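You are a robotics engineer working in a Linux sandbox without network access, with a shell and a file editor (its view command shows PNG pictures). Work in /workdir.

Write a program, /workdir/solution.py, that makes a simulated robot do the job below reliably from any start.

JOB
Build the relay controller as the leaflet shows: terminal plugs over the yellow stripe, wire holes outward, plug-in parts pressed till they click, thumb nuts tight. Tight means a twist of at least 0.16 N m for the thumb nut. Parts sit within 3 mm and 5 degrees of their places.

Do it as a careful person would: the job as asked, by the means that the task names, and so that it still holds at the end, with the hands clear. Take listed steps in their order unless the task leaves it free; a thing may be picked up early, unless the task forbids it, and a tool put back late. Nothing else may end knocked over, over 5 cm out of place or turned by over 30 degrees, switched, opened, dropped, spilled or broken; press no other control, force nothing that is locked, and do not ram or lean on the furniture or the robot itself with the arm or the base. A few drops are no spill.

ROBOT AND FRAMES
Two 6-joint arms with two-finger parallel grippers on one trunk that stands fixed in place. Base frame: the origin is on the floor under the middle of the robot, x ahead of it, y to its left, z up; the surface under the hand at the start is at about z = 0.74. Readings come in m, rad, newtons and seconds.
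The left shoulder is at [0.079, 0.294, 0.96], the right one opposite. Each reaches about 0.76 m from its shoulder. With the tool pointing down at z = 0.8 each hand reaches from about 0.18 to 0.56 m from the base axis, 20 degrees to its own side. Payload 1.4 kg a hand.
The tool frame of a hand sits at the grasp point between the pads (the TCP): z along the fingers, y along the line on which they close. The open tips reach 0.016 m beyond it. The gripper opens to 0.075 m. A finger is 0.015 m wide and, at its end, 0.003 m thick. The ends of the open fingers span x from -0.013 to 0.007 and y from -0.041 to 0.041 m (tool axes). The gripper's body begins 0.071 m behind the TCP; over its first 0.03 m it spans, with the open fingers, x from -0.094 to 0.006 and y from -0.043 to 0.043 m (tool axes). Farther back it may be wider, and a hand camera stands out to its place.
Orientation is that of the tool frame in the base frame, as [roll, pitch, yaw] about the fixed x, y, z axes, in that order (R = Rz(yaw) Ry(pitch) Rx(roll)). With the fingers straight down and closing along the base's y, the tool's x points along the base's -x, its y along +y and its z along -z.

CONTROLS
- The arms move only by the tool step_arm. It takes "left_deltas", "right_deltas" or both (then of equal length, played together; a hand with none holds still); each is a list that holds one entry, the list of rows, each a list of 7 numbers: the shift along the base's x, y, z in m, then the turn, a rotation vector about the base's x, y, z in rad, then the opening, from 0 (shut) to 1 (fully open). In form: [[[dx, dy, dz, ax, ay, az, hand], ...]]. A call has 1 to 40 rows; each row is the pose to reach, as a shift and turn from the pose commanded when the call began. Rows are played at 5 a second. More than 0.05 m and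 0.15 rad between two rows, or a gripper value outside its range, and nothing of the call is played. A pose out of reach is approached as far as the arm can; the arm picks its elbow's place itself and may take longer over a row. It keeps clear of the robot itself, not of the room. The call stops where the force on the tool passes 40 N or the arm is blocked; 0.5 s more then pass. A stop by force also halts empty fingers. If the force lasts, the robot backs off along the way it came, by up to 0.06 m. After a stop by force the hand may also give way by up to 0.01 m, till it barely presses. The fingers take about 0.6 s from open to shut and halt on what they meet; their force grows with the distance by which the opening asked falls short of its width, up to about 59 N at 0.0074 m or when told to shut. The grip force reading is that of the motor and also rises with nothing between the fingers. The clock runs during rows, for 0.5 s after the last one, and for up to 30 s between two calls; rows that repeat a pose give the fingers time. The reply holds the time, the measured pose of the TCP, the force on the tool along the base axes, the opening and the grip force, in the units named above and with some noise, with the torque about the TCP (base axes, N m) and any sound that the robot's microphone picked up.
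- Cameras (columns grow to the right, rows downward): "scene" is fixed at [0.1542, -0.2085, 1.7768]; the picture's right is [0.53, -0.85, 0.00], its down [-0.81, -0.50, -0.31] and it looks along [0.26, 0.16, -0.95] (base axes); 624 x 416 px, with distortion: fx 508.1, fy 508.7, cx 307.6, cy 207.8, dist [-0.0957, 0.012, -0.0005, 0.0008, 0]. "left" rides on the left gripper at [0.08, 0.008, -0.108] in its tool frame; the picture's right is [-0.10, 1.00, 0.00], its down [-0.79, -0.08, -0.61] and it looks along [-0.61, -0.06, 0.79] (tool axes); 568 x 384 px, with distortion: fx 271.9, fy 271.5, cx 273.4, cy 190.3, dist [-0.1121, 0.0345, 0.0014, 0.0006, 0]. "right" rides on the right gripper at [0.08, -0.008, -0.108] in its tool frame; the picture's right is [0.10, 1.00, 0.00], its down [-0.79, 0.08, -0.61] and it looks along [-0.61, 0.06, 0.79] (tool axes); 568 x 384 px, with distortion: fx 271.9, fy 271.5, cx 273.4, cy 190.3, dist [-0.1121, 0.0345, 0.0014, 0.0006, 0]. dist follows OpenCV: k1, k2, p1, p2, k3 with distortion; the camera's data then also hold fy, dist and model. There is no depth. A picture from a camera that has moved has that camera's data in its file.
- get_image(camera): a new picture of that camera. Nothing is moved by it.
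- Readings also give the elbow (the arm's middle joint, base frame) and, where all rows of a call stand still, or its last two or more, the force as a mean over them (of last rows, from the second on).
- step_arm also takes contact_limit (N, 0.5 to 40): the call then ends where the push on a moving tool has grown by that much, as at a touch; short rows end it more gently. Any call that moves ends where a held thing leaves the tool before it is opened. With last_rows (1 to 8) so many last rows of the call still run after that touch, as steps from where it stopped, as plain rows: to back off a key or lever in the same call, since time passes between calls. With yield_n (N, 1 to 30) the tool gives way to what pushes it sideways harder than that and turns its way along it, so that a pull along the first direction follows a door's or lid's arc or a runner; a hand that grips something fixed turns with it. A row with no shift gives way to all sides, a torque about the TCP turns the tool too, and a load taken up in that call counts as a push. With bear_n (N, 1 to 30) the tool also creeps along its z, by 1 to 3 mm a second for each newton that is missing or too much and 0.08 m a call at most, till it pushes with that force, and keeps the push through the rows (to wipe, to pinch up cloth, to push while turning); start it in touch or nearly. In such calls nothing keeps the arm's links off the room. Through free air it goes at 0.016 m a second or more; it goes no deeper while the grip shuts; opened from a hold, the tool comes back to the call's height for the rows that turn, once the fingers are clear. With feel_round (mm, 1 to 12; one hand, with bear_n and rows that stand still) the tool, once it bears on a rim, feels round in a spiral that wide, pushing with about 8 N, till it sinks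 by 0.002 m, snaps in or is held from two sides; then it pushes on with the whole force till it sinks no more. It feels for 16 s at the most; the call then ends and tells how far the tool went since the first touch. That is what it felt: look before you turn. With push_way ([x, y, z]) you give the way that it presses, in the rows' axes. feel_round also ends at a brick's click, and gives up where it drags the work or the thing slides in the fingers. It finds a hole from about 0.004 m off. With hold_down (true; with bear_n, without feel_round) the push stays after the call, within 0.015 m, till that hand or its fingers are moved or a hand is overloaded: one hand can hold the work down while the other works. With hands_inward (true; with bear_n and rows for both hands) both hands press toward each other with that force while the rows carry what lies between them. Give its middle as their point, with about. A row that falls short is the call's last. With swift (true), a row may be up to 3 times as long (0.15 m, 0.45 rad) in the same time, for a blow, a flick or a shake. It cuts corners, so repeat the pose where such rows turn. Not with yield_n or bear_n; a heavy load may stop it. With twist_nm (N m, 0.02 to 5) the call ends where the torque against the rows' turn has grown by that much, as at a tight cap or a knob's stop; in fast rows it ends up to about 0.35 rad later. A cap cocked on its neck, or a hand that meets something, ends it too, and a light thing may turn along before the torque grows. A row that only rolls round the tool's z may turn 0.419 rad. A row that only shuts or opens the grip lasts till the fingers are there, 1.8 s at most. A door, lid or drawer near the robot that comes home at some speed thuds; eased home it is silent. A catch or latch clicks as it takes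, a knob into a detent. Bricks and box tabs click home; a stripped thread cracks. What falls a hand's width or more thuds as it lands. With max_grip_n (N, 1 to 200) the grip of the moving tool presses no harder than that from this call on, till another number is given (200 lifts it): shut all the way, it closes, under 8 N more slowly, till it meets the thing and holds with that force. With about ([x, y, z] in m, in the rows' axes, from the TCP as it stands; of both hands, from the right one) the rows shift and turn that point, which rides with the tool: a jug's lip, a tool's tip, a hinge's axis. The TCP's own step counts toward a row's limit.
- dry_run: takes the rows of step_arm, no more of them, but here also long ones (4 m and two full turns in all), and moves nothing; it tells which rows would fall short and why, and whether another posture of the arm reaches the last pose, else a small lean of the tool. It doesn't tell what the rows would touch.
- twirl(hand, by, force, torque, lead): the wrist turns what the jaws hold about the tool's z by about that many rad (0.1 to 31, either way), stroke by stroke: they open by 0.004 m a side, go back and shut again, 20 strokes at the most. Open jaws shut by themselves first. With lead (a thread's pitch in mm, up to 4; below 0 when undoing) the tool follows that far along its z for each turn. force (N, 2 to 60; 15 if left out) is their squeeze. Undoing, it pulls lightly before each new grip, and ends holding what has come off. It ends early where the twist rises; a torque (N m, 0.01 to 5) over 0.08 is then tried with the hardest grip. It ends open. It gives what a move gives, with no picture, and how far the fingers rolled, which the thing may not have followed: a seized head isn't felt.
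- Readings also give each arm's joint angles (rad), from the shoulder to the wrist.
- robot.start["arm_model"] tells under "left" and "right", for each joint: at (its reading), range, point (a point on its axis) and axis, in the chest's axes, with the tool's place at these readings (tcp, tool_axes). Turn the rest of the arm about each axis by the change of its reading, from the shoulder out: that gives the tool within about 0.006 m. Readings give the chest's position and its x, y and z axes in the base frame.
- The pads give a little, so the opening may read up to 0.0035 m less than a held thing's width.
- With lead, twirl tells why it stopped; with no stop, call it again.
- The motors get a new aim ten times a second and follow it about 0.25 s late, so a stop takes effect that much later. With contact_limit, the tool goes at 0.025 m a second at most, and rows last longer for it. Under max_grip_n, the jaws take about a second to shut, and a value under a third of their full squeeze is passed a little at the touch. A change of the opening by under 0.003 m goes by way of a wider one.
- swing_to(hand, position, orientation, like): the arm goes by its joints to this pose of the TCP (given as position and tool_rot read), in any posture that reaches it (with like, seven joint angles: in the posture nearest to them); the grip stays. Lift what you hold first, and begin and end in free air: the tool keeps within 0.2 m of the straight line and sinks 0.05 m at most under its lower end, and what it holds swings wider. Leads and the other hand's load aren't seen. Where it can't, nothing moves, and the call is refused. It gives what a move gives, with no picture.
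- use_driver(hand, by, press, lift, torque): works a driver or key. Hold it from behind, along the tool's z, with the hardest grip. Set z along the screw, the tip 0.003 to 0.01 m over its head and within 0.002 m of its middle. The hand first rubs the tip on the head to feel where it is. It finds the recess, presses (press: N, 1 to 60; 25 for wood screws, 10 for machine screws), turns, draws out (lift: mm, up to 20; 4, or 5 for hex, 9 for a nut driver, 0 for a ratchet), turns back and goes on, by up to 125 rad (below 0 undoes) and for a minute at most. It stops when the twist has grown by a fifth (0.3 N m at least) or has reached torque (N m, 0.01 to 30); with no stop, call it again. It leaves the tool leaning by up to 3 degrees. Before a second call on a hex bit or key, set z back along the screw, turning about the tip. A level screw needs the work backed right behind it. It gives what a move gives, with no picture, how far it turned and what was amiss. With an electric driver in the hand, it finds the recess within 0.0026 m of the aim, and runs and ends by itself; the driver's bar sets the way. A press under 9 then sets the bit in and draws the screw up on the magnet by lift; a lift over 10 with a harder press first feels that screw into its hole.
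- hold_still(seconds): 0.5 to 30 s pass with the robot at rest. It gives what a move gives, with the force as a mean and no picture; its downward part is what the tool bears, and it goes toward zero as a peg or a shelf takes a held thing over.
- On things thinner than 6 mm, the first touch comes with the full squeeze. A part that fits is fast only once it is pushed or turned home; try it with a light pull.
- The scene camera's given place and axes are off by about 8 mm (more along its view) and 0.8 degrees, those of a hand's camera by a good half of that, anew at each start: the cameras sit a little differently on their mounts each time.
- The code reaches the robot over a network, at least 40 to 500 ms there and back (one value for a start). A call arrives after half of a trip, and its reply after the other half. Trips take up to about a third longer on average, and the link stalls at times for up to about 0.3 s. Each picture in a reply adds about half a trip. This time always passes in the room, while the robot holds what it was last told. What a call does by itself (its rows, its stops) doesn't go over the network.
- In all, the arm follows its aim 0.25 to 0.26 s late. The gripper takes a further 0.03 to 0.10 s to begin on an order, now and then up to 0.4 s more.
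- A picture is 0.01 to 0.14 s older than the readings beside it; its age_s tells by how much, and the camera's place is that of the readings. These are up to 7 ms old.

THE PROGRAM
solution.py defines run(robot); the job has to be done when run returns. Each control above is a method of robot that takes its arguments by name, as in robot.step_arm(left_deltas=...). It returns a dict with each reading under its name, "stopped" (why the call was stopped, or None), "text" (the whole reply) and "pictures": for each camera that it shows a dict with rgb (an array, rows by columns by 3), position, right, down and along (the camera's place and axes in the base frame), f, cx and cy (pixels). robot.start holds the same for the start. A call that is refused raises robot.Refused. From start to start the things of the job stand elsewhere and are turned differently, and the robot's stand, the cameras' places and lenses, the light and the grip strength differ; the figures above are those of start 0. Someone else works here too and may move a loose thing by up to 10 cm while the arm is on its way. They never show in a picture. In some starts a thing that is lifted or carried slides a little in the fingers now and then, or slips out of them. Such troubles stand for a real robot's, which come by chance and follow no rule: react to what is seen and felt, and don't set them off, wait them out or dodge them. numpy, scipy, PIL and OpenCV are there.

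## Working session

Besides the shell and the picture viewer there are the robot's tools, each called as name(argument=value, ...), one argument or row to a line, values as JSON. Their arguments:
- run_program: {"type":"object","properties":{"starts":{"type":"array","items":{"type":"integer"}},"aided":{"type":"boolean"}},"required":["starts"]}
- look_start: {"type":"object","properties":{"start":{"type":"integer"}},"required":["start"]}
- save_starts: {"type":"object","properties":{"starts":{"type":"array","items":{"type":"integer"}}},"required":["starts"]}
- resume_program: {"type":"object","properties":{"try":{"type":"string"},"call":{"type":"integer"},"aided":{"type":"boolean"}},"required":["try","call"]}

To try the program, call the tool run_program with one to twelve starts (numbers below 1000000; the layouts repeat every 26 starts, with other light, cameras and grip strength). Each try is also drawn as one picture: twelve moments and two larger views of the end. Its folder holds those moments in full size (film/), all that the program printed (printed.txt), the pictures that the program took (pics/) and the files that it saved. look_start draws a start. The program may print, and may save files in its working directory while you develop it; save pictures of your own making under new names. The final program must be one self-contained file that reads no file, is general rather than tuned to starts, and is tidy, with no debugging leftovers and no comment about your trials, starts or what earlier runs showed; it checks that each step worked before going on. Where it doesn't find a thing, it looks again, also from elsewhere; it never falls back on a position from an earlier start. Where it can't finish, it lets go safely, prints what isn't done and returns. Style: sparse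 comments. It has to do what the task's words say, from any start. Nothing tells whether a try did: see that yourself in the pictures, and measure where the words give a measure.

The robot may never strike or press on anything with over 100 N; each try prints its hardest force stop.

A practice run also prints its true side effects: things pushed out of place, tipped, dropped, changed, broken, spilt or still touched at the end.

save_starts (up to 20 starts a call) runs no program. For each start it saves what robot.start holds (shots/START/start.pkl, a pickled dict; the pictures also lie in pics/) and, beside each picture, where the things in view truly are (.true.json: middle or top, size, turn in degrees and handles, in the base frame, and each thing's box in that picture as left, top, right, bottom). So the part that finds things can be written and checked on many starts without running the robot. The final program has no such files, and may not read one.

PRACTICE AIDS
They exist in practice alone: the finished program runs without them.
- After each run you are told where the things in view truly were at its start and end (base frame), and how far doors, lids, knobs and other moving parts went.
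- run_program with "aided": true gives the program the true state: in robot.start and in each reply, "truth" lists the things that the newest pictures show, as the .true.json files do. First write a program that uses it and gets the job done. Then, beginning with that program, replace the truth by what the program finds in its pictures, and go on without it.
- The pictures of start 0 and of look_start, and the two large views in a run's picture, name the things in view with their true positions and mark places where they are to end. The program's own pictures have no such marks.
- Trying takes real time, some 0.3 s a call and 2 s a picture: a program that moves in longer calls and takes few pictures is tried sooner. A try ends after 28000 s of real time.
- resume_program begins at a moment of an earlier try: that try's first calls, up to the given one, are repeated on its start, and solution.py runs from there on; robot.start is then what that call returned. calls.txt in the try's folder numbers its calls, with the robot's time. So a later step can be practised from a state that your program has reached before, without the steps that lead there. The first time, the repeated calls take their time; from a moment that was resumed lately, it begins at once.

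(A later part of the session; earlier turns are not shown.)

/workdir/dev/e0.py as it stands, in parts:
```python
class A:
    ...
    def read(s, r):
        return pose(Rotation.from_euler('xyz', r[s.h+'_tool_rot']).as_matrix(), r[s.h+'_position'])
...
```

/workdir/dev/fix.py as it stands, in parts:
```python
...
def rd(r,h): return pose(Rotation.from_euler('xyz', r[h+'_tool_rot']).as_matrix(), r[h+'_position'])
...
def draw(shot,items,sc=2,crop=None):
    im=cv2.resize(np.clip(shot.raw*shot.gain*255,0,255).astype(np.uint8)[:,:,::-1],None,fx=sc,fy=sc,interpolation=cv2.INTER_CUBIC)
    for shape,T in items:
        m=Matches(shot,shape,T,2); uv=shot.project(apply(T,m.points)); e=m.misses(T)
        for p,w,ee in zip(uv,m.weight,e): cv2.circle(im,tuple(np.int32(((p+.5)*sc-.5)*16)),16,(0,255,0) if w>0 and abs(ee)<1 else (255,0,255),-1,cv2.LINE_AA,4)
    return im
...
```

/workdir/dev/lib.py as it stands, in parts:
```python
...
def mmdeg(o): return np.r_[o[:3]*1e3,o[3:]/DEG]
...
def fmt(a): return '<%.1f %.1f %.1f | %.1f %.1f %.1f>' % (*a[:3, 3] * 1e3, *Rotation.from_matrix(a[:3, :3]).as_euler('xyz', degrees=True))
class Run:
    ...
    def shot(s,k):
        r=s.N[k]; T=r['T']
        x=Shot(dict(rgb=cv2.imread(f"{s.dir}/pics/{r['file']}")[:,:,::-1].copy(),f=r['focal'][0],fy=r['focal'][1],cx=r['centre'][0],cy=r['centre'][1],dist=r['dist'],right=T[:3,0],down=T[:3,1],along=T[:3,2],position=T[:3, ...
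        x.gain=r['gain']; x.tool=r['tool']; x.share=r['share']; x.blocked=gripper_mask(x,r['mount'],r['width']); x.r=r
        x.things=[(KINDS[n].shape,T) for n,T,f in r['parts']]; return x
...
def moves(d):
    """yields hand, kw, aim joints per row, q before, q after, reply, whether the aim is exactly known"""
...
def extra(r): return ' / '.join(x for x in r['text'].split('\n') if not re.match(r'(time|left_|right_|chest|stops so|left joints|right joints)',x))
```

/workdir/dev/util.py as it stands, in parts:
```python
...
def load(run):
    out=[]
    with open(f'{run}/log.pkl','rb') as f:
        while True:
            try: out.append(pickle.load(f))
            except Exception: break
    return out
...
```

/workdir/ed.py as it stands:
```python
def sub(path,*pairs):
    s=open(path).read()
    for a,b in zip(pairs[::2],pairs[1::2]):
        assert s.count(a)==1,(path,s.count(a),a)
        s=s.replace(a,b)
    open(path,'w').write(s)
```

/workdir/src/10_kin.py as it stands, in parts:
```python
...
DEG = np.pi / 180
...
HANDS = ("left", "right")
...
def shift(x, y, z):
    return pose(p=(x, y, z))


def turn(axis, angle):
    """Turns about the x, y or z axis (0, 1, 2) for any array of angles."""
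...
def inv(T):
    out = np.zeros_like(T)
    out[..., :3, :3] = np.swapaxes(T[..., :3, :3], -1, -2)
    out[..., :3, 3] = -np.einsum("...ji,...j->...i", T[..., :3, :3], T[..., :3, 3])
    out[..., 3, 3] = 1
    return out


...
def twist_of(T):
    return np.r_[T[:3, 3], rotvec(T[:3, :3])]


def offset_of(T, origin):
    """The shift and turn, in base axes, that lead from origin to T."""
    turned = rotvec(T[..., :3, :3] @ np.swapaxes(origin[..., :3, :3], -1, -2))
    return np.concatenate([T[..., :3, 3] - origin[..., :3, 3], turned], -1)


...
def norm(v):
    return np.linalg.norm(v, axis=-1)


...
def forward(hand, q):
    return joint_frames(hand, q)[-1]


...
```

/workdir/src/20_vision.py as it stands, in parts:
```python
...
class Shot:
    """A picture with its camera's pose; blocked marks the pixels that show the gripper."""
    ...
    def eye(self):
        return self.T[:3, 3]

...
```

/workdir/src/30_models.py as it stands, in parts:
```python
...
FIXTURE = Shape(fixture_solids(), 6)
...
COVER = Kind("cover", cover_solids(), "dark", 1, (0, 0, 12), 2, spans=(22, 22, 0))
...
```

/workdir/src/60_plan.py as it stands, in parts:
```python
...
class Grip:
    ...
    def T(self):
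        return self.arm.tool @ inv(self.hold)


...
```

```bash
cd /workdir; tail -n 22 runs/012_start0/trace.txt | cut -c1-170; echo; sed -n '/^ 74[0-9] /,/^ 83/p' runs/012_start21/trace.txt | grep -v -E 'miss|down' | cut -c1-170 | head -50
```

```text
 365  565.0 407 track 0.441 1.079 [-1.0 -1.6 0.0 0.0 0.0 0.0]
 366  567.0 407 down [-2.0 -0.2 0.2]
 367  567.0 409 track 0.231 1.079 [0.9 -1.1 0.0 0.0 0.0 0.0]
 367  567.0 409 miss [-1.7 -0.1 -0.3]
 368  568.8 409 gripped 11.900 12.800
 369  568.8 411 sense 0.263 0.676 1.505 [-0.2 0.0 -0.0 0.0 0.2 0.0] <261.2 -334.8 -8.0 | -0.1 0.3 -177.1>
 369  568.8 411 goal <-52.5 -80.0 18.6 | 0.0 0.0 -45.0> 0.309 <114.0 -120.0 0.0 | -0.0 -0.0 -120.0> 4.359
 371  573.6 413 sense 0.779 0.725 1.301 [0.0 -0.0 0.1 0.0 0.1 0.0] <-52.7 -79.9 82.9 | -0.4 0.0 -45.5>
 373  576.2 415 sense 0.783 0.692 1.396 [-0.1 -0.0 -0.1 -0.0 -0.3 -0.0] <-51.3 -79.8 72.6 | 0.3 -0.4 -44.9>
 373  576.2 415 over [1.2 0.2 5.6 -0.0 -0.5 0.1]
 374  578.1 415 dive 0 [0.0 0.0] [0.0 0.0] [0.3 -0.8 -9.5]
 375  580.1 415 lowered [-0.4 0.2 -0.2 0.1 -0.2 0.2]
 376  580.1 418 sense 0.717 0.371 0.961 [0.0 -0.1 0.2 -0.0 0.1 -0.0] <-52.9 -80.2 18.5 | 0.1 -0.1 -44.9>
 382  591.5 425 inspect cover 2 0.047 0.739 <-16.6 -244.6 3.1 | 1.6 0.5 89.6>
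 396  608.2 439 inspect cover 2 0.042 0.767 <-16.5 -244.4 3.8 | 2.4 0.8 89.6>
 410  624.9 454 inspect cover 2 0.046 0.791 <-16.1 -244.3 4.2 | 0.6 0.2 90.3>
 424  641.7 468 inspect cover 2 0.057 0.806 <-16.0 -243.6 2.7 | 0.3 1.0 91.9>
 438  658.4 483 inspect cover 2 0.042 0.802 <-16.1 -244.1 6.4 | 2.2 -0.8 91.4>
 452  675.2 497 inspect cover 2 0.050 0.790 <-14.2 -244.5 4.0 | 2.3 0.0 91.0>
 466  691.9 512 inspect cover 2 0.067 0.747 <-13.7 -245.2 8.0 | -4.2 -0.9 86.3>
 480  708.9 526 inspect cover 2 0.060 0.813 <-13.6 -242.3 6.6 | -4.6 -4.1 85.8>
 494  725.8 541 inspect cover 2 0.069 0.801 <-14.1 -241.5 5.4 | -4.1 -4.5 85.7>

 742 1379.0 802 gripped 22.400 23.600
 743 1379.0 806 sense 0.515 0.561 0.917 [-4.6 -0.1 1.6 0.0 -1.0 -0.0] <224.5 282.1 -8.4 | 0.5 0.8 -142.6>
 743 1379.0 806 goal <52.5 80.0 59.6 | 0.0 0.0 180.0> 0.623 <-22.0 152.0 0.0 | -0.0 0.0 150.0> 4.485
 745 1382.3 808 sense 0.770 0.690 0.974 [-0.0 0.0 -0.1 0.0 -0.1 -0.0] <52.3 84.3 86.2 | -0.6 0.3 -84.9>
 747 1385.1 810 sense 0.767 0.664 1.000 [-0.0 0.0 -0.0 -0.0 0.0 0.0] <52.9 84.7 70.2 | -0.5 0.4 -84.6>
 747 1385.1 810 over [0.4 4.7 3.2 0.3 0.5 0.4]
 748 1387.4 810 dive 0 [0.0 0.0] [0.0 0.0] [0.9 3.1 -1.3]
 750 1394.5 810 started <55.4 82.6 65.5 | -1.1 0.5 90.4> <53.7 85.8 66.3 | -0.7 0.3 90.5> 
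 753 1400.1 816 track 0.622 0.005 [0.0 -0.0 1.1 0.0 0.0 -0.0]
 753 1400.1 816 MISHAP the thumb nut isn't where it was
 758 1410.4 821 inspect thumb nut 2 0.000 0.000 <42.4 75.8 69.6 | 180.0 -10.2 -9.1>
 775 1440.6 839 inspect thumb nut 2 0.975 0.581 <217.3 362.8 -8.0 | 0.0 -0.0 -119.2>
 775 1440.6 839 ==== thumb nut left 1.054 0.011 <217.3 362.8 -8.0 | 0.0 -0.0 -119.2> <214.3 362.8 10.5 | -180.0 20.0 -179.2>
 777 1444.0 841 track 0.495 1.027 [-0.3 0.4 0.0 -0.0 -0.0 -0.0]
 779 1446.0 843 track 0.469 0.766 [-0.4 0.3 -0.0 0.0 0.0 -0.0]
 781 1449.0 843 gripped 23.000 23.600
 782 1449.0 846 sense 0.401 0.199 0.642 [-2.4 -0.1 0.9 0.0 0.5 -0.0] <219.1 368.4 -8.0 | -0.7 0.2 -119.3>
 782 1449.0 846 goal <52.5 80.0 59.6 | 0.0 0.0 -165.0> 0.694 <-22.0 152.0 0.0 | 0.0 0.0 150.0> 4.532
 784 1452.2 848 sense 0.775 0.702 0.998 [-0.1 0.1 -0.3 0.0 0.4 -0.0] <50.5 83.3 81.5 | -0.9 0.2 -69.8>
 786 1455.1 850 sense 0.772 0.700 1.003 [-0.0 0.0 0.0 0.0 -0.1 -0.0] <51.6 84.1 78.9 | -0.3 -0.1 -69.8>
 786 1455.1 850 over [-0.9 4.1 11.9 -0.2 0.2 0.2]
 787 1457.6 850 dive 0 [0.0 0.0] [0.0 0.0] [0.4 2.9 1.7]
 789 1460.9 850 over [-0.5 4.5 5.5 0.1 0.5 0.6]
 790 1463.0 850 dive 1 [0.0 0.0] [0.2 1.9] [1.0 0.5 1.6]
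 792 1469.7 850 started <55.0 83.5 68.2 | -0.5 0.4 110.2> <52.3 85.7 69.5 | 0.3 0.1 110.2> 
 795 1475.2 859 track 0.609 0.004 [-0.0 0.0 1.5 -0.0 -0.0 0.0]
 795 1475.2 859 MISHAP the thumb nut isn't where it was
 800 1485.8 864 inspect thumb nut 2 0.000 0.000 <49.4 76.2 71.4 | 180.0 -64.8 -159.0>
 814 1510.1 878 inspect thumb nut 2 0.552 0.004 <59.4 137.2 11.8 | 0.0 -90.0 -119.0>
 816 1514.0 880 inspect thumb nut 3 0.557 0.014 <59.4 137.2 11.8 | -0.0 -90.0 -119.0>
 818 1517.4 883 inspect thumb nut 4 0.537 0.028 <59.4 137.1 11.8 | -0.0 -90.0 -119.2>
 818 1517.4 883 ==== thumb nut left 8.181 0.011 <59.4 137.1 11.8 | -0.0 -90.0 -119.2> <66.8 150.5 18.7 | 180.0 -40.0 -119.2>
 823 1525.9 888 track 0.746 0.574 [-0.2 0.4 -0.0 -0.0 0.0 -1.3]
 825 1528.0 890 track 0.757 0.541 [0.3 -0.0 -0.0 -0.0 0.0 1.1]
 827 1531.6 890 gripped 21.100 23.600
 828 1531.6 893 sense 0.773 0.448 0.878 [-0.5 0.0 -0.5 0.0 0.4 -0.0] <57.9 138.2 11.5 | 170.8 -89.6 68.5>
 828 1531.6 893 goal None inf <-23.1 152.6 0.3 | 0.0 -5.0 150.0> 6.262
 830 1536.4 895 sense 0.596 0.501 0.430 [-0.1 -0.0 -0.0 0.0 -0.6 -0.0] <-22.1 159.2 20.1 | -0.2 -4.4 150.8>
```

```bash
cd /workdir; grep -h 'inspect cover' runs/01[12]_start{11,19,21,2}/trace.txt 2>/dev/null| cut -c1-120; cat > t21.py <<'E'
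exec(open('dev/lib.py').read())
R=Run('012_start0')
ks=[k for k in R.N if 419<=k<=425]
ims=[]
for k in ks:
    s=R.shot(k); T=shift(-.0166,-.2446,.0031)@turn(2,89.6*DEG)
    ims.append(draw(s,[(COVER.shape,T)],1))
cv2.imwrite('v/a.png',np.hstack(ims))
print(ks,[fmt(T) for n,T,f in R.N[ks[0]]['parts'] if n=='cover'])
for i,h,kw,A,q0,q1,r,ok in moves('runs/012_start21'):
    if h=='left' and (600<i<625 or 730<i<750): print(i,ok,(A[-1]-q1)*1e3)
for i,x in enumerate([x for x in load('runs/012_start21') if x[0]!='note']):
    if x[0]=='swing_to': print(i,x[1]['hand'],extra(x[2]))
E
python t21.py
```

```text
 212  508.7 250 inspect cover 2 0.413 0.763 <-28.7 -305.6 8.4 | -5.1 -0.8 172.6>
 217  519.0 256 inspect cover 3 0.476 0.830 <-28.7 -305.8 8.4 | -5.1 -0.8 172.7>
 457  811.3 507 inspect cover 2 0.620 0.939 <-29.0 -305.0 8.4 | -4.9 -0.6 172.4>
 464  836.6 516 inspect cover 2 0.452 0.891 <-15.1 -243.2 6.5 | -0.1 -2.6 -0.0>
 213  476.0 250 inspect cover 2 0.098 0.769 <-15.4 -244.3 8.9 | 3.8 -2.3 87.1>
 215  480.4 252 inspect cover 3 0.091 0.722 <-14.9 -244.8 8.4 | 1.4 -1.2 93.7>
 217  483.6 255 inspect cover 4 0.673 0.932 <-14.7 -245.1 8.9 | -0.0 -0.0 -180.0>
 418  666.0 467 inspect cover 2 0.712 0.950 <-14.6 -245.1 8.7 | 0.0 0.1 180.0>
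 403  573.0 446 inspect cover 2 0.642 0.891 <6.5 -337.4 6.0 | -4.2 -3.1 143.7>
[423, 425] ['<-14.8 -244.9 8.6 | 0.1 0.0 0.1>']
602 True [-0.16  3.89 -7.56  8.06 -4.56  1.84]
603 False [ -36.   -206.39  377.49  -95.75   17.93 1459.63]
604 False [ -0.4   -2.05   4.74 -12.88   0.36   7.46]
605 False [  3.04   1.32   3.49 -14.6   -5.15   3.83]
606 False [ 0.1  -2.39  3.62 -9.05 -0.06  2.64]
607 False [-1.62 -1.56  2.97 -1.96  1.96 15.88]
608 False [-1.84 -3.31  6.16 -3.56  2.31 31.65]
609 False [-3.18 -5.76 10.45 -5.06  2.64 45.3 ]
610 False [-3.6  -8.77 16.34 -9.12  4.4  57.38]
611 False [ -5.77 -11.71  21.7  -12.48   7.01  64.21]
612 False [ -4.84 -10.98  20.2   -9.08   8.68  69.61]
613 False [-5.28 -9.97 19.39 -9.04  8.75 71.16]
614 False [ -5.4  -10.61  20.44  -9.86  10.8   76.52]
615 False [ -5.56 -15.88  29.7  -17.87  12.64  81.84]
616 False [ -3.73 -12.25  23.89 -11.03  10.02  96.1 ]
617 False [-1.31  1.49 -7.   -7.62  1.04 11.29]
618 False [ -1.4  -13.79 -14.81  -4.01  -1.25   8.35]
620 True [  0.49   8.29  17.53 -17.51  -6.74   2.33]
622 True [  4.25  -2.35 -24.34  12.39   6.88  -5.1 ]
734 True [-16.56  37.87 -55.    21.29 -12.95   1.94]
736 True [-13.07   0.21  21.2  -20.03   5.24 -11.21]
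738 True [-10.86  -1.7   50.05 -29.63  -3.15  -8.79]
740 True [ -9.24 -21.6   39.75 -24.69  -7.59  -8.06]
741 True [ -8.06 -21.45  25.47 -17.03  -7.93  -6.8 ]
742 True [ -3.61 -12.69  42.45 -26.33  -1.62  -0.16]
744 True [-12.14  10.95  12.62  -6.99  11.63 -13.32]
746 True [-10.     4.49 -21.29   7.63   2.41  -1.58]
748 True [-10.     4.65   8.07 -19.1    4.72  -5.78]
749 True [ -2.62  80.   -98.95  73.72   3.79   6.46]
619 left 
729 right 
1080 right 
```

View /workdir/v/a.png

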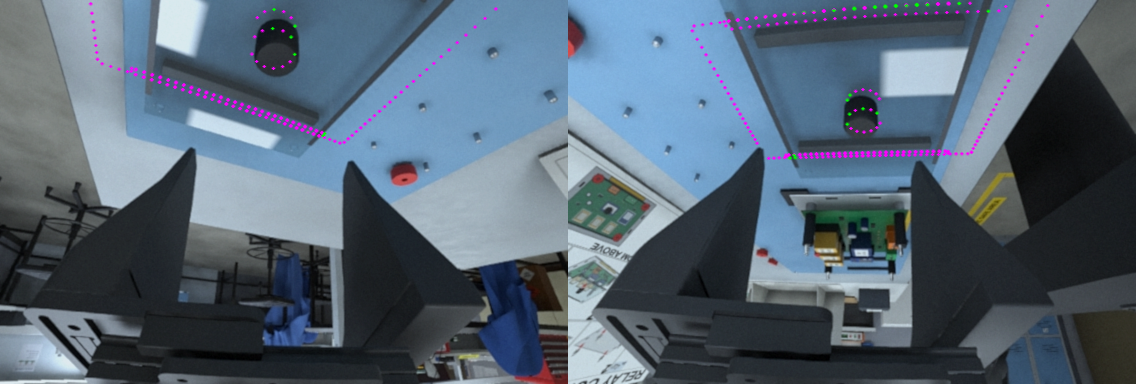

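```bash
cd /workdir; sed -n '52,139p' runs/012_start16/trace.txt | grep -v -E ' miss| down| over' | cut -c1-160 | head -64
```

```text
 106  157.2 127 goal <52.5 -80.0 5.0 | 0.0 0.0 -90.0> 0.151 <-22.0 -160.0 0.0 | 0.0 0.0 120.0> 4.192
 108  163.4 129 sense 0.710 0.450 0.195 [0.0 0.1 -0.1 0.0 0.0 0.0] <53.5 -80.8 85.7 | 0.1 0.2 -90.2>
 110  166.0 132 sense 0.626 0.411 0.225 [-0.0 0.0 -0.0 0.0 -0.1 0.0] <52.4 -80.2 73.3 | -0.2 0.1 -90.0>
 111  167.9 132 dive 0 [0.0 0.0] [0.0 0.0] [-0.5 1.0 -8.1]
 112  170.3 132 lowered [1.0 -1.1 -1.1 0.0 0.0 -0.1]
 113  170.3 135 sense 0.694 0.268 0.280 [0.0 -0.1 0.1 -0.0 0.3 0.0] <53.2 -80.0 4.4 | 0.1 -0.1 -90.0>
 119  181.0 142 inspect short spacer 2 0.463 0.731 <244.4 -358.4 -8.0 | 0.0 -0.0 -7.0>
 119  181.0 142 ==== short spacer right 6.773 0.011 <244.4 -358.4 -8.0 | 0.0 -0.0 -7.0> <239.3 -357.8 10.3 | 180.0 35.0 173.0>
 121  185.4 145 track 0.491 0.212 [-0.2 -0.5 -0.0 -0.0 0.0 -0.3]
 123  186.9 147 track 0.491 0.083 [0.1 -0.3 0.0 0.0 0.0 -0.0]
 123  186.9 147 MISHAP the short spacer isn't where it was
 128  195.5 153 inspect short spacer 2 0.390 0.605 <244.6 -358.8 -8.0 | 0.0 -0.0 -52.6>
 130  201.8 155 inspect short spacer 3 0.414 0.607 <244.6 -358.7 -8.0 | 0.0 -0.0 -56.7>
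 132  205.2 157 inspect short spacer 4 0.354 0.591 <244.7 -358.8 -8.0 | 0.0 -0.0 -42.1>
 132  205.2 157 ==== short spacer right 6.781 0.011 <244.7 -358.8 -8.0 | 0.0 -0.0 -42.1> <239.6 -357.7 10.3 | -180.0 35.0 167.9>
 134  207.9 160 track 0.407 0.507 [-0.8 -0.5 -0.0 0.0 0.0 0.0]
 136  209.7 162 track 0.394 0.148 [0.1 0.0 -0.0 0.0 -0.0 0.3]
 136  209.7 162 MISHAP the short spacer isn't where it was
 141  218.6 167 inspect short spacer 2 0.458 0.694 <244.6 -358.5 -8.0 | 0.0 -0.0 -72.7>
 141  218.6 167 ==== short spacer right 6.776 0.011 <244.6 -358.5 -8.0 | 0.0 -0.0 -72.7> <239.5 -357.4 10.3 | -180.0 35.0 167.3>
 143  222.8 170 track 0.474 0.092 [-0.1 -0.1 -0.0 0.0 -0.0 0.1]
 143  222.8 170 MISHAP the short spacer isn't where it was
 148  231.5 175 inspect short spacer 2 0.525 0.797 <244.6 -358.4 -8.0 | 0.0 -0.0 -45.0>
 148  231.5 175 ==== short spacer right 6.787 0.011 <244.6 -358.4 -8.0 | 0.0 -0.0 -45.0> <239.6 -357.1 10.3 | -180.0 35.0 165.0>
 150  235.7 178 track 0.463 0.049 [-0.3 -0.6 -0.0 -0.0 -0.0 -0.0]
 150  235.7 178 MISHAP the short spacer isn't where it was
 155  244.7 183 inspect short spacer 2 0.439 0.676 <244.6 -358.4 -8.0 | 0.0 -0.0 -34.2>
 157  251.1 186 inspect short spacer 3 0.432 0.697 <244.7 -358.5 -8.0 | 0.0 -0.0 -35.7>
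 159  254.5 188 inspect short spacer 4 0.409 0.661 <244.7 -358.5 -8.0 | -0.0 -0.0 -42.9>
 159  254.5 188 ==== short spacer right 6.784 0.011 <244.7 -358.5 -8.0 | -0.0 -0.0 -42.9> <239.7 -357.4 10.3 | -180.0 35.0 167.1>
 161  257.3 190 track 0.412 0.442 [-0.6 -0.7 -0.0 -0.0 0.0 0.1]
 163  259.1 192 track 0.431 0.093 [0.2 0.2 0.0 0.0 -0.0 0.1]
 163  259.1 192 MISHAP the short spacer isn't where it was
 168  267.9 198 inspect short spacer 2 0.449 0.675 <244.5 -358.5 -8.0 | 0.0 -0.0 -36.0>
 170  274.3 200 inspect short spacer 3 0.453 0.733 <244.5 -358.6 -8.0 | -0.0 -0.0 -90.4>
 170  274.3 200 ==== short spacer right 6.793 0.011 <244.5 -358.6 -8.0 | -0.0 -0.0 -90.4> <239.6 -357.2 10.3 | -180.0 35.0 164.6>
 172  278.7 202 track 0.455 0.404 [-0.8 -0.9 -0.0 0.0 0.0 0.0]
 174  280.4 204 track 0.493 0.140 [0.2 0.5 -0.0 0.0 0.0 0.1]
 174  280.4 204 MISHAP the short spacer isn't where it was
 179  289.4 210 inspect short spacer 2 0.490 0.732 <244.6 -358.5 -8.0 | -0.0 -0.0 -73.5>
 179  289.4 210 ==== short spacer right 6.781 0.011 <244.6 -358.5 -8.0 | -0.0 -0.0 -73.5> <239.5 -357.3 10.3 | -180.0 35.0 166.5>
 181  293.6 212 track 0.475 0.341 [-0.5 -0.4 -0.0 0.0 0.0 -0.0]
 183  295.5 214 track 0.274 0.088 [-4.0 2.6 -0.0 0.0 0.0 0.3]
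 183  295.5 214 MISHAP the short spacer isn't where it was
 188  304.3 220 inspect short spacer 2 0.501 0.786 <244.6 -358.5 -8.0 | 0.0 -0.0 -74.7>
 188  304.3 220 ==== short spacer right 6.789 0.011 <244.6 -358.5 -8.0 | 0.0 -0.0 -74.7> <239.6 -357.2 10.3 | -180.0 35.0 165.3>
 190  308.5 222 track 0.345 0.030 [-2.9 2.0 -0.0 -0.0 0.0 -0.1]
 190  308.5 222 MISHAP the short spacer isn't where it was
 195  317.3 227 inspect short spacer 2 0.456 0.729 <244.5 -358.5 -8.0 | -0.0 -0.0 14.3>
 195  317.3 227 ==== short spacer right 6.792 0.011 <244.5 -358.5 -8.0 | -0.0 -0.0 14.3> <239.5 -357.1 10.3 | 180.0 35.0 164.3>
 197  321.5 230 track 0.478 0.049 [-0.3 -0.2 -0.0 0.0 0.0 0.4]
 197  321.5 230 MISHAP the short spacer isn't where it was
 202  330.3 235 inspect short spacer 2 0.520 0.783 <244.6 -358.5 -8.0 | 0.0 -0.0 -76.6>
 202  330.3 235 ==== short spacer right 6.808 0.011 <244.6 -358.5 -8.0 | 0.0 -0.0 -76.6> <239.7 -357.0 10.3 | -180.0 35.0 163.4>
 204  334.3 237 track 0.469 0.081 [-0.3 -0.2 -0.0 0.0 -0.0 0.3]
 204  334.3 237 MISHAP the short spacer isn't where it was
 209  343.1 243 inspect short spacer 2 0.515 0.759 <244.6 -358.5 -8.0 | 0.0 -0.0 -94.6>
 209  343.1 243 ==== short spacer right 6.803 0.011 <244.6 -358.5 -8.0 | 0.0 -0.0 -94.6> <239.5 -358.1 10.3 | -180.0 35.0 175.4>
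 211  347.7 245 track 0.530 0.082 [-0.6 -0.4 -0.0 0.0 0.0 -0.0]
 211  347.7 245 MISHAP the short spacer isn't where it was
 216  356.3 250 inspect short spacer 2 0.505 0.743 <244.6 -358.6 -8.0 | 0.0 -0.0 -85.7>
 216  356.3 250 ==== short spacer right 6.777 0.011 <244.6 -358.6 -8.0 | 0.0 -0.0 -85.7> <239.5 -357.7 10.3 | -180.0 35.0 169.3>
 218  360.4 252 track 0.508 0.155 [-0.3 -0.2 -0.0 0.0 0.0 0.0]
 220  362.2 255 track 0.482 0.127 [-0.1 -0.2 -0.0 0.0 -0.0 0.0]
```

```bash
cd /workdir; sed -n '444,516p' runs/012_start2/trace.txt | grep -v -E ' miss| over' | cut -c1-175 | head -40; grep -h -B4 MISHAP runs/012_start{11,19,2,21}/trace.txt | grep -E 'track|MISHAP' | cut -c1-100 | head -30
```

```text
 718 1235.9 776 back [-0.3 -0.5 -0.2 -0.0 -0.1 -0.4] 61.625
 720 1242.2 776 stroke 245 23.200 [-3.4 0.9 -2.2 -0.1 0.7 0.8] [5.6 -9.5 5.2 -4.2 3.9 21.8] [7.0 11.0 18.0] 
 724 1248.4 776 final 0.020 -0.004 [0.1 -1.0 1.8 -1.5 0.9 15.6] [-3.0 -6.0 9.0] 
 725 1249.3 776 final 0.040 -0.008 [-1.1 -1.4 2.9 -1.7 0.9 30.4] [4.0 -19.0 16.0] 
 726 1250.3 776 final 0.060 -0.015 [-1.8 -2.2 4.3 -2.2 -0.1 42.7] [23.0 -17.0 28.0] 
 727 1251.2 776 final 0.090 -0.030 [-3.2 -4.0 6.8 -3.5 0.8 56.3] [-5.0 -16.0 39.0] 
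 734 1259.3 792 inspect thumb nut 2 0.196 0.298 <-111.0 70.0 -1.5 | -180.0 -88.0 70.6>
 737 1262.3 795 inspect thumb nut 3 0.341 0.048 <-108.8 72.0 0.8 | 180.0 -88.0 81.3>
 740 1268.2 798 inspect thumb nut 4 0.440 0.298 <-107.4 81.0 -8.0 | -0.0 -0.0 -147.6>
 740 1268.2 798 ==== thumb nut right 1.555 0.011 <-107.4 81.0 -8.0 | -0.0 -0.0 -147.6> <-110.5 80.8 10.5 | -180.0 20.0 -177.6>
 744 1277.8 798 CUT None ; short by 0.003 m and 0.0 rad) right joints allow a turn about the tool's z of: [0.873, -1.571] chest position: [-0.0002, 0.0001, 0.96] chest axes: [
 744 1277.8 798 MISHAP the right arm was held up: None
 752 1287.1 810 inspect thumb nut 2 0.891 0.441 <-107.5 80.6 -8.0 | 0.0 -0.0 173.6>
 752 1287.1 810 ==== thumb nut right 1.958 0.011 <-107.5 80.6 -8.0 | 0.0 -0.0 173.6> <-105.2 80.4 10.3 | 180.0 15.0 -6.4>
 755 1290.4 813 track 0.515 0.181 [-1.4 -3.8 0.0 -0.0 0.0 0.0]
 756 1291.5 813 CUT None ody; short by 0.009 m and 0.017 rad) right joints allow a turn about the tool's z of: [0.0, 0.0] chest position: [-0.0002, 0.0001, 0.96] chest axes: [
 756 1291.5 813 down [-5.1 -0.3 -20.2]
 758 1292.5 817 track 0.462 0.085 [-1.0 2.2 0.0 -0.0 -0.0 0.0]
 758 1292.5 817 MISHAP the thumb nut isn't where it was
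 767 1302.4 826 inspect thumb nut 2 0.956 0.446 <-107.4 80.9 -8.0 | -0.0 -0.0 -133.5>
 767 1302.4 826 ==== thumb nut right 1.514 0.011 <-107.4 80.9 -8.0 | -0.0 -0.0 -133.5> <-110.4 80.1 14.4 | -180.0 20.0 -163.5>
 769 1304.3 826 CUT None ; short by 0.004 m and 0.0 rad) right joints allow a turn about the tool's z of: [1.047, -1.222] chest position: [-0.0002, 0.0001, 0.96] chest axes: [
 769 1304.3 826 MISHAP the right arm was held up: None
 778 1314.5 837 inspect thumb nut 2 0.901 0.441 <-107.5 80.7 -8.0 | 0.0 -0.0 62.0>
 778 1314.5 837 ==== thumb nut right 1.563 0.011 <-107.5 80.7 -8.0 | 0.0 -0.0 62.0> <-110.6 80.6 10.5 | 180.0 20.0 -178.0>
 780 1319.0 837 CUT None ; short by 0.004 m and 0.0 rad) right joints allow a turn about the tool's z of: [0.873, -1.396] chest position: [-0.0002, 0.0001, 0.96] chest axes: [
 780 1319.0 837 MISHAP the right arm was held up: None
 788 1327.9 847 inspect thumb nut 2 0.918 0.452 <-107.6 80.6 -8.0 | 0.0 -0.0 -149.0>
 788 1327.9 847 ==== thumb nut right 1.517 0.011 <-107.6 80.6 -8.0 | 0.0 -0.0 -149.0> <-110.5 79.8 14.4 | -180.0 20.0 -164.0>
 790 1332.0 847 CUT None ; short by 0.004 m and 0.0 rad) right joints allow a turn about the tool's z of: [1.047, -1.222] chest position: [-0.0002, 0.0001, 0.96] chest axes: [
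 790 1332.0 847 MISHAP the right arm was held up: None
 798 1341.5 857 inspect thumb nut 2 0.888 0.409 <-107.5 80.7 -8.0 | -0.0 -0.0 -15.2>
 798 1341.5 857 ==== thumb nut right 1.214 0.011 <-107.5 80.7 -8.0 | -0.0 -0.0 -15.2> <-109.9 80.7 10.3 | -180.0 15.0 179.8>
 801 1346.0 860 track 0.015 0.000 [0.0 0.0 0.0 0.0 0.0 0.0]
 801 1346.0 860 MISHAP the thumb nut isn't where it was
 808 1354.4 867 inspect thumb nut 2 0.951 0.466 <-107.6 80.7 -8.0 | 0.0 -0.0 143.0>
 808 1354.4 867 ==== thumb nut right 1.959 0.011 <-107.6 80.7 -8.0 | 0.0 -0.0 143.0> <-105.3 80.4 10.3 | -180.0 15.0 -7.0>
 811 1357.6 870 track 0.532 0.158 [1.9 -2.3 -0.0 -0.0 0.0 0.0]
 812 1359.3 870 down [0.1 -1.8 -1.4]
 813 1359.3 872 track 0.493 0.000 [0.0 0.0 0.0 0.0 0.0 0.0]
  93  161.2 114 track 0.000 0.009 [-0.4 1.9 -0.0 -0.0 -0.0 0.0]
  93  161.2 114 MISHAP the short spacer isn't where it was
 100  174.4 122 track 0.620 0.875 [-0.3 1.6 -0.0 0.0 0.0 -0.0]
 103  177.9 125 track 0.089 0.103 [-1.2 -1.4 -0.0 0.0 0.0 -0.0]
 103  177.9 125 MISHAP the short spacer isn't where it was
 226  392.9 262 track 0.000 0.014 [-0.1 2.1 0.0 0.0 0.0 -2.4]
 226  392.9 262 MISHAP the relay isn't where it was
 237  415.4 274 track 0.000 0.000 [0.0 0.0 0.0 0.0 0.0 0.0]
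 237  415.4 274 MISHAP the relay isn't where it was
 248  438.0 286 track 0.000 0.009 [-1.8 -0.1 -0.0 -0.0 0.0 0.0]
 248  438.0 286 MISHAP the relay isn't where it was
 255  451.1 294 track 0.000 0.003 [-0.1 2.2 0.0 0.0 0.0 -1.7]
 255  451.1 294 MISHAP the relay isn't where it was
 266  474.2 306 track 0.000 0.009 [2.4 -0.4 0.0 -0.0 -0.0 -0.5]
 266  474.2 306 MISHAP the relay isn't where it was
 285  508.7 326 track 0.000 0.094 [-2.2 -0.5 0.0 0.0 0.0 -1.5]
 285  508.7 326 MISHAP the relay isn't where it was
  72  127.6 090 track 0.752 0.000 [0.0 0.0 0.0 0.0 0.0 0.0]
  72  127.6 090 MISHAP the short spacer isn't where it was
 142  237.3 171 track 0.601 0.956 [0.0 0.0 0.0 -0.0 0.0 0.0]
 144  240.2 171 MISHAP the fingers don't get round the short spacer
 398  704.6 446 track 0.000 0.810 [-3.9 -2.6 -0.0 -0.0 0.0 -1.0]
 401  709.6 450 track 0.000 0.866 [0.4 0.9 0.0 -0.0 -0.0 3.8]
 403  714.2 450 MISHAP the fingers don't get round the long spacer
 416  740.8 465 track 0.000 0.838 [-1.1 -0.4 0.0 0.0 -0.0 -0.6]
 419  745.9 468 track 0.000 0.544 [-3.2 -0.1 -0.0 -0.0 0.0 0.0]
 421  750.5 468 MISHAP the fingers don't get round the long spacer
 434  777.9 484 track 0.000 0.803 [1.9 -1.3 -0.0 0.0 0.0 -0.1]
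 437  783.0 487 track 0.000 0.840 [1.9 0.7 0.0 -0.0 -0.0 2.1]
 439  788.0 487 MISHAP the fingers don't get round the long spacer
```

```bash
cd /workdir; cat > show.py <<'E'
exec(open('dev/lib.py').read())
import sys
ims=[]; Rs={}
for a in sys.argv[1:]:
    d,ks=a.split(':')
    R=Rs.setdefault(d,Run(d))
    for k in map(int,ks.split(',')):
        s=R.shot(k)
        im=draw(s,[(FIXTURE,np.eye(4))]+s.things,1)
        cv2.putText(im,f'{d[4:]}:{k} {s.share:.2f}',(5,378),0,.5,(0,255,255),1); ims.append(im)
while len(ims)%3 and len(ims)>3: ims.append(0*ims[0])
cv2.imwrite('v/a.png',np.vstack([np.hstack(ims[i:i+3]) for i in range(0,len(ims),3)]))
E
python show.py 012_start11:114,262,274 012_start19:446 012_start2:860,872; grep -E '^ *(8[0-9]|9[0-2]|22[0-5]|23[0-6]) .*====' runs/012_start11/trace.txt | cut -c1-170;  sed -n '/^ 39[0-9] .*====/,/^ 403/p' runs/012_start19/trace.txt | cut -c1-200
```

```text
  89  152.7 109 ==== short spacer left 1.001 0.011 <218.0 65.4 -8.0 | 0.0 -0.0 -104.6> <215.7 65.4 10.3 | -180.0 15.0 -179.6>
 224  389.1 260 ==== relay left 1.440 0.011 <276.4 244.2 -8.0 | -0.0 0.0 92.0> <273.3 244.1 21.5 | -180.0 20.0 -178.0>
 235  410.9 272 ==== relay left 1.469 0.011 <276.9 244.3 -8.0 | -0.0 -0.0 91.0> <273.8 244.3 21.5 | 180.0 20.0 -179.0>
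 390  688.5 438 ==== long spacer right 5.459 0.011 <347.9 -240.4 -8.0 | 0.0 -0.0 153.2> <341.6 -240.8 23.4 | 180.0 45.0 -176.8>
 392  693.7 440 track 0.000 0.937 [6.7 -2.1 0.0 0.0 -0.0 -6.7]
 393  697.2 440 down [10.1 -0.7 -5.6]
 395  698.9 443 track 0.000 0.740 [0.8 3.1 0.0 -0.0 0.0 12.9]
 396  703.3 443 down [28.5 3.5 -3.6]
 398  704.6 446 track 0.000 0.810 [-3.9 -2.6 -0.0 -0.0 0.0 -1.0]
 399  708.2 446 down [24.8 2.6 -0.4]
 401  709.6 450 track 0.000 0.866 [0.4 0.9 0.0 -0.0 -0.0 3.8]
 402  712.9 450 down [26.5 5.0 -2.2]
 403  714.2 450 MISHAP the fingers don't get round the long spacer
```

View /workdir/v/a.png

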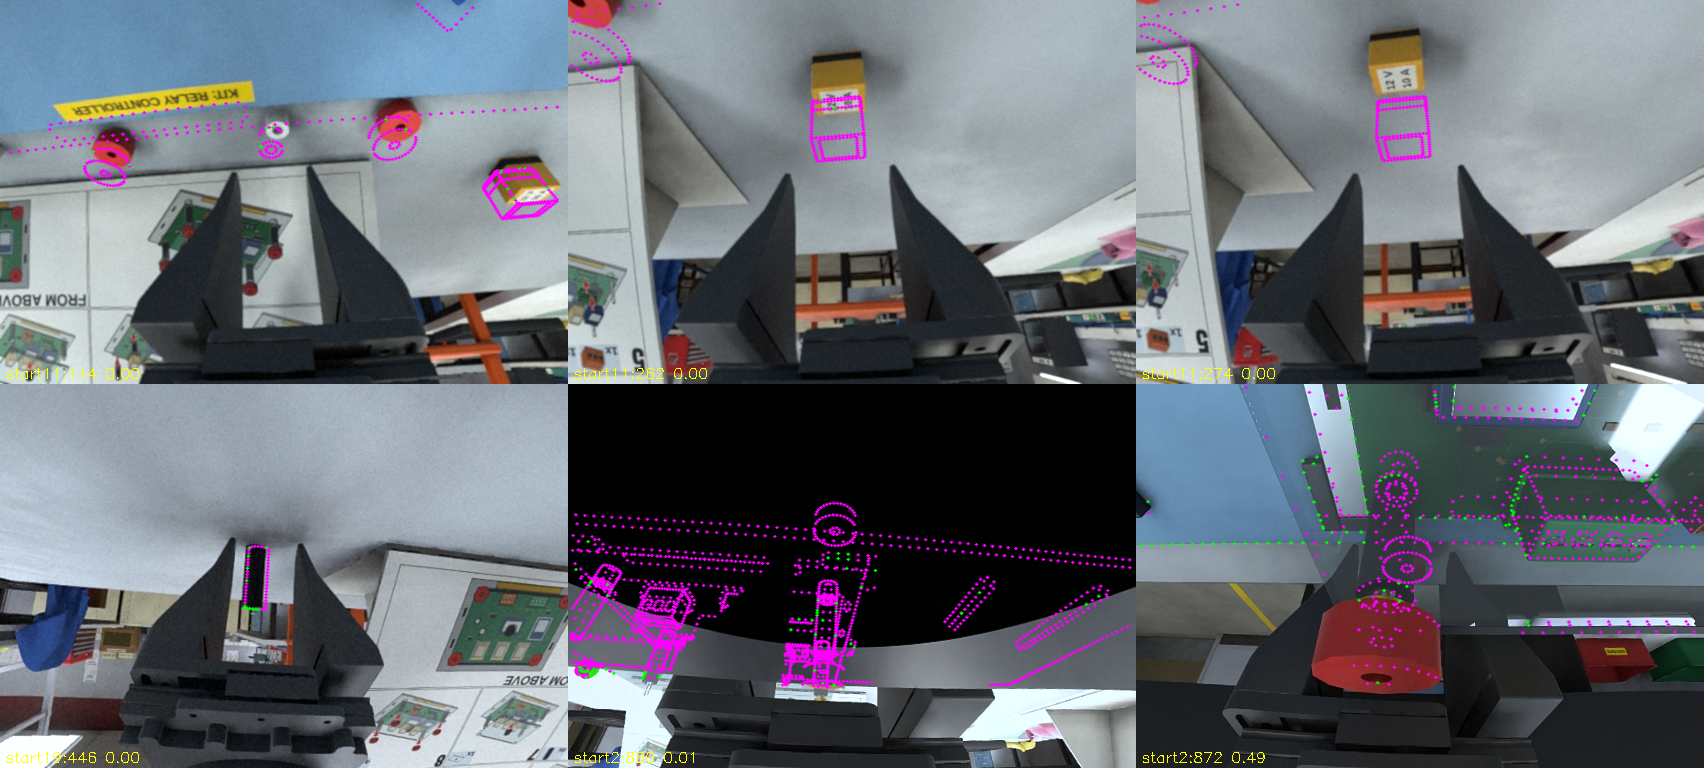

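```bash
cd /workdir; cat > t22.py <<'E'
exec(open('dev/lib.py').read())
import sys
for d in sys.argv[1:]:
    R=Run(d); st=R.L[0][2]; nom={h:inv(rd(st,h))@Shot(dict(st['pictures'][h],rgb=np.zeros((2,2,3),np.uint8))).T for h in HANDS}
    E=[]
    for n,kw,r in R.L:
        if n=='get_image' and kw['camera']!='scene':
            h=kw['camera']; k=int(r['file'].split('_')[0]); T=Shot(dict(r['pictures'][h],rgb=np.zeros((2,2,3),np.uint8))).T@inv(nom[h])
            if k in R.N:
                N=R.N[k]; o=mmdeg(offset_of(T,forward(h,N['q']))); E.append(norm(o[:3]))
                if norm(o[:3])>2 or (N['share']<.3 and d.endswith('11')): print(d,k,h,'%.2f'%N['share'],o,N['q'],r['pictures'][h].get('age_s'))
    print(np.percentile(E,[50,90,99]))
print([k for k in r])
E
python t22.py 012_start11 012_start19 | cut -c1-200 | head -40
```

```text
012_start11 13 left 0.25 [ 0.16 -0.92 -0.44 -0.01 -0.01  0.05] [ 0.14  0.67 -0.09  1.02  0.31  1.62] 0.029
012_start11 70 left 0.77 [-0.9  -1.69 -1.76 -0.02  0.   -0.13] [-0.55  0.58  0.02  1.02 -0.05  1.28] 0.026
012_start11 72 left 0.78 [-0.08 -2.   -0.04 -0.04 -0.03  0.03] [-0.55  0.59  0.04  0.98 -0.06  1.29] 0.036
012_start11 114 left 0.00 [ 5.82 -3.4   6.36 -0.54 -1.44 -0.04] [-0.34  1.33 -1.12  1.16  0.04 -0.34] 0.036
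012_start11 117 left 0.39 [-1.95  0.75 -1.52  0.22  0.26  0.12] [-0.45  1.22 -1.11  1.38  0.37 -1.33] 0.04
012_start11 122 left 0.62 [ 3.06 -0.82  3.1  -0.18 -0.62  0.01] [-0.34  1.32 -1.09  1.15  0.04 -0.36] 0.045
012_start11 125 left 0.09 [-1.85  0.26 -2.33  0.18  0.42  0.01] [-0.33  1.28 -1.    1.07  0.04 -0.36] 0.041
012_start11 141 left 0.13 [-4.02  0.45 -2.33  0.15  0.66  0.05] [-0.25  0.6   0.3   0.48 -0.12  0.26] 0.023
012_start11 171 left 0.69 [ 1.07 -2.59  1.99 -0.22 -0.39  0.07] [-0.54  1.26 -1.15  1.42 -0.48  1.36] 0.031
012_start11 183 right 0.56 [-2.04 -2.03 -2.76 -0.51  0.44  0.03] [ 0.9   0.89 -0.49  1.2   0.21  1.66] 0.023
012_start11 206 left 0.83 [ 0.41 -2.09 -0.32 -0.09 -0.14 -0.03] [-0.78  0.63 -0.08  1.06 -0.06  0.78] 0.039
012_start11 221 left 0.85 [-2.73 -0.44 -1.11 -0.1   0.19  0.07] [ 0.39  0.64  0.09  0.87 -0.05 -1.2 ] 0.031
012_start11 262 left 0.00 [ 7.91  0.3   6.74 -0.   -1.94  0.06] [-0.    1.33 -1.17  1.1  -0.03 -0.04] 0.027
012_start11 265 left 0.01 [-5.18 -1.11 -5.55 -0.04  1.13  0.1 ] [ 0.03  1.01 -0.62  0.94 -0.37  0.8 ] 0.029
012_start11 274 left 0.00 [ 8.   -0.16  6.55  0.04 -2.02  0.01] [-0.    1.35 -1.23  1.14 -0.03 -0.02] 0.046
012_start11 277 left 0.07 [-3.39 -0.95 -3.17 -0.07  0.77  0.05] [ 0.03  1.01 -0.62  0.94 -0.37  0.8 ] 0.031
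012_start11 286 left 0.00 [ 7.34 -0.35  7.74 -0.05 -1.87  0.06] [-0.    1.34 -1.19  1.11 -0.03 -0.02] 0.031
012_start11 292 left 0.81 [-2.3   0.26 -0.05  0.03  0.28  0.18] [-0.07  0.87 -0.53  1.19  0.38 -1.33] 0.024
012_start11 294 left 0.00 [ 3.23  0.33  0.52  0.01 -0.74  0.09] [-0.    1.37 -1.24  1.13 -0.03 -0.03] 0.037
012_start11 297 left 0.10 [-6.35 -0.78 -6.01 -0.02  1.25 -0.1 ] [ 0.03  1.01 -0.62  0.94 -0.36  0.8 ] 0.04
012_start11 306 left 0.00 [ 5.99 -0.14  7.35 -0.01 -1.51  0.02] [-0.    1.36 -1.23  1.13 -0.03 -0.02] 0.025
012_start11 309 left 0.09 [-4.53 -0.75 -5.13 -0.06  1.02  0.06] [ 0.03  1.   -0.61  0.94 -0.36  0.8 ] 0.047
012_start11 326 left 0.00 [ 2.58 -0.28  2.98 -0.03 -0.65  0.01] [-0.    1.32 -1.17  1.08 -0.03 -0.04] 0.036
012_start11 329 left 0.25 [-2.6  -1.19 -3.26 -0.06  0.68  0.01] [ 0.03  1.01 -0.62  0.94 -0.36  0.8 ] 0.024
012_start11 336 left 0.00 [ 0.05 -0.07  0.47 -0.03  0.01  0.04] [ 0.39  0.97 -1.04  1.26 -0.16  0.28] 0.047
012_start11 348 left 0.74 [ 1.84 -0.8   0.02 -0.12 -0.26 -0.11] [ 0.03  1.   -0.64  0.95 -0.37  0.8 ] 0.028
012_start11 350 left 0.00 [ 1.59 -0.01  1.03 -0.02 -0.28  0.04] [-0.    1.31 -1.15  1.07 -0.03 -0.03] 0.04
012_start11 358 left 0.60 [-0.44 -2.17 -0.09 -0.03  0.03 -0.03] [-0.67  0.67 -0.02  0.74 -0.32  0.87] 0.033
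012_start11 377 left 0.59 [-0.88  0.62 -1.73  0.25  0.29  0.05] [-0.75  0.66  0.03  0.93 -0.08 -0.76] 0.03
012_start11 387 left 0.61 [ 0.1  -2.12  0.46 -0.06 -0.04  0.06] [ 0.06  0.82 -0.31  1.26 -0.45  1.95] 0.028
012_start11 425 left 0.75 [-0.87 -2.35  0.63 -0.06 -0.07 -0.  ] [-0.72  0.86 -0.53  1.2  -0.49  1.37] 0.031
012_start11 623 left 0.41 [ 0.09 -2.37  0.81 -0.09 -0.11  0.02] [-0.53  1.22 -1.11  1.38 -0.48  1.36] 0.038
012_start11 896 left 0.68 [-0.27 -1.48 -2.15  0.12  0.23  0.03] [-0.54  0.98 -0.62  0.93 -0.37  0.8 ] 0.029
012_start11 923 left 0.57 [-1.53  0.91 -1.61  0.05  0.14  0.04] [-0.46  1.01 -0.52  1.11 -0.06 -1.38] 0.018
[1.22 2.   9.47]
012_start19 61 left 0.70 [ 0.21  1.41 -4.06  0.12  0.19 -0.14] [-0.69  1.27 -1.04  1.31  0.01  1.73] 0.039
012_start19 67 left 0.72 [ 1.37  1.49  0.34  0.02 -0.05 -0.05] [-0.69  1.31 -1.01  1.25  0.    1.73] 0.025
012_start19 200 right 0.68 [-0.69 -1.63 -1.09 -0.22  0.15 -0.08] [ 1.07  0.96 -0.58  1.31 -0.43  1.89] 0.043
012_start19 235 right 0.66 [-0.9   2.39  0.58  0.15 -0.01  0.11] [ 0.35  1.22 -1.08  1.34  0.4  -1.4 ] 0.048
012_start19 248 right 0.66 [-0.72  2.01  0.02  0.08 -0.02  0.11] [ 0.6   0.8  -0.2   0.95 -0.01 -0.99] 0.018
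```

```bash
cd /workdir; cat > t22.py <<'E'
exec(open('dev/lib.py').read())
import sys,collections
for d in sys.argv[1:]:
    R=Run(d); st=R.L[0][2]; nom={h:inv(rd(st,h))@Shot(dict(st['pictures'][h],rgb=np.zeros((2,2,3),np.uint8))).T for h in HANDS}
    E=collections.defaultdict(list); prev=None
    for n,kw,r in R.L:
        if n=='step_arm':
            h=[k for k in kw if 'deltas' in k][0]; rows=np.array(kw[h][0]); prev='still' if len(rows)>3 and np.ptp(rows[:,:6],axis=0).max()<1e-6 else 'shake' if len(rows)>8 and (np.diff(rows[-7:-1,0])[1:]*np.diff(rows[-7:-1,0])[:-1]<0).all() else 'move'; last=r
        if n=='get_image' and kw['camera']!='scene':
            h=kw['camera']; k=int(r['file'].split('_')[0]); T=Shot(dict(r['pictures'][h],rgb=np.zeros((2,2,3),np.uint8))).T@inv(nom[h])
            if k in R.N:
                E[h,prev].append(np.r_[mmdeg(offset_of(T,rd(last,h)))[:3],mmdeg(offset_of(forward(h,R.N[k]['q']),rd(last,h)))[:3]]); rr=r
    for k,e in sorted(E.items()): print(d,k,len(e),np.median(e,0),np.median(abs(e-np.median(e,0)),0)*1.48)
print(list(rr), list(rr['pictures'][h]), rr['text'][:300])
E
python t22.py 012_start11 012_start0 | cut -c1-400
```

```text
012_start11 ('left', 'move') 199 [-1.03  0.01 -0.18 -0.   -0.01 -0.01] [0.76 0.45 0.27 0.11 0.13 0.15]
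012_start11 ('left', 'shake') 12 [ 0.08 -0.07 -0.19  0.06  0.05  0.02] [0.21 0.59 0.25 0.12 0.16 0.1 ]
012_start11 ('left', 'still') 13 [-0.6   0.07 -0.19 -0.07 -0.03 -0.03] [1.15 0.17 0.16 0.13 0.2  0.13]
012_start11 ('right', 'move') 67 [ 0.52 -0.18 -0.21 -0.01  0.01  0.06] [0.56 0.35 0.24 0.12 0.14 0.16]
012_start11 ('right', 'shake') 8 [ 0.6  -0.16 -0.03  0.03  0.05  0.02] [0.6  0.39 0.28 0.06 0.07 0.14]
012_start11 ('right', 'still') 9 [ 0.45  0.33 -0.35 -0.07  0.11 -0.09] [0.15 0.43 0.17 0.11 0.17 0.1 ]
012_start0 ('left', 'move') 49 [ 0.28  0.18 -0.45 -0.04  0.01 -0.05] [0.38 0.42 0.25 0.15 0.13 0.17]
012_start0 ('left', 'shake') 7 [ 0.3  -0.01 -0.31 -0.05 -0.08 -0.05] [0.03 0.45 0.22 0.13 0.16 0.07]
012_start0 ('left', 'still') 8 [ 0.4   0.09 -0.51  0.01 -0.06  0.01] [0.58 0.7  0.08 0.08 0.13 0.07]
012_start0 ('right', 'move') 114 [-0.27  0.29  0.21 -0.01  0.    0.04] [0.33 0.57 0.28 0.14 0.16 0.13]
012_start0 ('right', 'shake') 8 [-0.09 -0.18  0.16  0.03 -0.03  0.01] [0.48 0.79 0.16 0.14 0.16 0.15]
012_start0 ('right', 'still') 8 [-0.31 -0.64  0.11  0.   -0.11  0.05] [0.31 0.28 0.24 0.19 0.19 0.11]Traceback (most recent call last):
  File "/workdir/t22.py", line 14, in <module>
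    print(list(rr), list(rr['pictures'][h]), rr['text'][:300])
                         ~~~~~~~~~~~~~~^^^
KeyError: 'right_deltas'
```

```bash
cd /workdir; python - <<'E'
from ed import sub
sub('t22.py',"E[h,prev].append(np.r_[mmdeg(offset_of(T,rd(last,h)))[:3],mmdeg(offset_of(forward(h,R.N[k]['q']),rd(last,h)))[:3]]); rr=r","E[h,prev].append(mmdeg(twist_of(inv(rd(last,h))@T))); rr=r; hh=h")
sub('t22.py',"['pictures'][h]), rr","['pictures'][hh]), nom[hh].round(4)*1000, rr")
E
python t22.py 012_start11 012_start0 | cut -c1-400; sed -n 1,12p start0/pics/000_right.json | head -c 900
```

```text
012_start11 ('left', 'move') 199 [ 0.    0.99  0.32 -0.03 -0.   -0.03] [0.4  0.75 0.29 0.05 0.05 0.05]
012_start11 ('left', 'shake') 12 [-0.37  0.14  0.25 -0.02 -0.   -0.05] [0.35 0.28 0.27 0.05 0.05 0.04]
012_start11 ('left', 'still') 13 [-0.22  0.6   0.23 -0.04 -0.01 -0.04] [0.33 0.94 0.13 0.04 0.04 0.03]
012_start11 ('right', 'move') 67 [ 0.21 -0.42  0.16  0.03  0.01  0.05] [0.6  0.46 0.31 0.04 0.04 0.05]
012_start11 ('right', 'shake') 8 [ 0.26 -0.51  0.01  0.01  0.03  0.08] [0.56 0.61 0.26 0.04 0.05 0.02]
012_start11 ('right', 'still') 9 [0.11 0.29 0.32 0.02 0.   0.05] [0.23 0.57 0.15 0.03 0.07 0.03]
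012_start0 ('left', 'move') 49 [ 0.1   0.03  0.45 -0.05 -0.07  0.04] [0.56 0.28 0.28 0.05 0.1  0.05]
012_start0 ('left', 'shake') 7 [-0.29 -0.    0.3  -0.04 -0.05  0.02] [0.09 0.47 0.27 0.02 0.02 0.01]
012_start0 ('left', 'still') 8 [ 0.1   0.04  0.59 -0.05 -0.09  0.04] [0.68 0.25 0.22 0.04 0.09 0.05]
012_start0 ('right', 'move') 114 [-0.48  0.28 -0.17 -0.07  0.02 -0.  ] [0.32 0.45 0.21 0.09 0.09 0.05]
012_start0 ('right', 'shake') 8 [-0.32 -0.18 -0.2  -0.03  0.05  0.04] [0.21 0.58 0.07 0.09 0.02 0.04]
012_start0 ('right', 'still') 8 [-0.56 -0.14 -0.16 -0.05 -0.06 -0.  ] [0.06 0.59 0.1  0.03 0.09 0.03]
['stopped', 'text', 'taken', 'truth', 'pictures', 'file'] ['position', 'right', 'down', 'along', 'f', 'cx', 'cy', 'fy', 'dist', 'model', 'age_s'] [[  97.7 -787.1 -609.1   80.5]
 [ 995.2   78.4   58.4   -7.7]
 [   1.7 -611.9  791.  -107.6]
 [   0.     0.     0.  1000. ]] taken
{"position": [0.2, -0.4422, 1.0676], "right": [-0.0942, 0.9955, -0.0121], "down": [0.7886, 0.082, 0.6094], "along": [0.6077, 0.0479, -0.7928], "f": 271.9, "cx": 273.4, "cy": 190.3, "fy": 271.5, "dist": [-0.1121, 0.0345, 0.0014, 0.0006, 0], "model": "radial", "age_s": 0.044}
```

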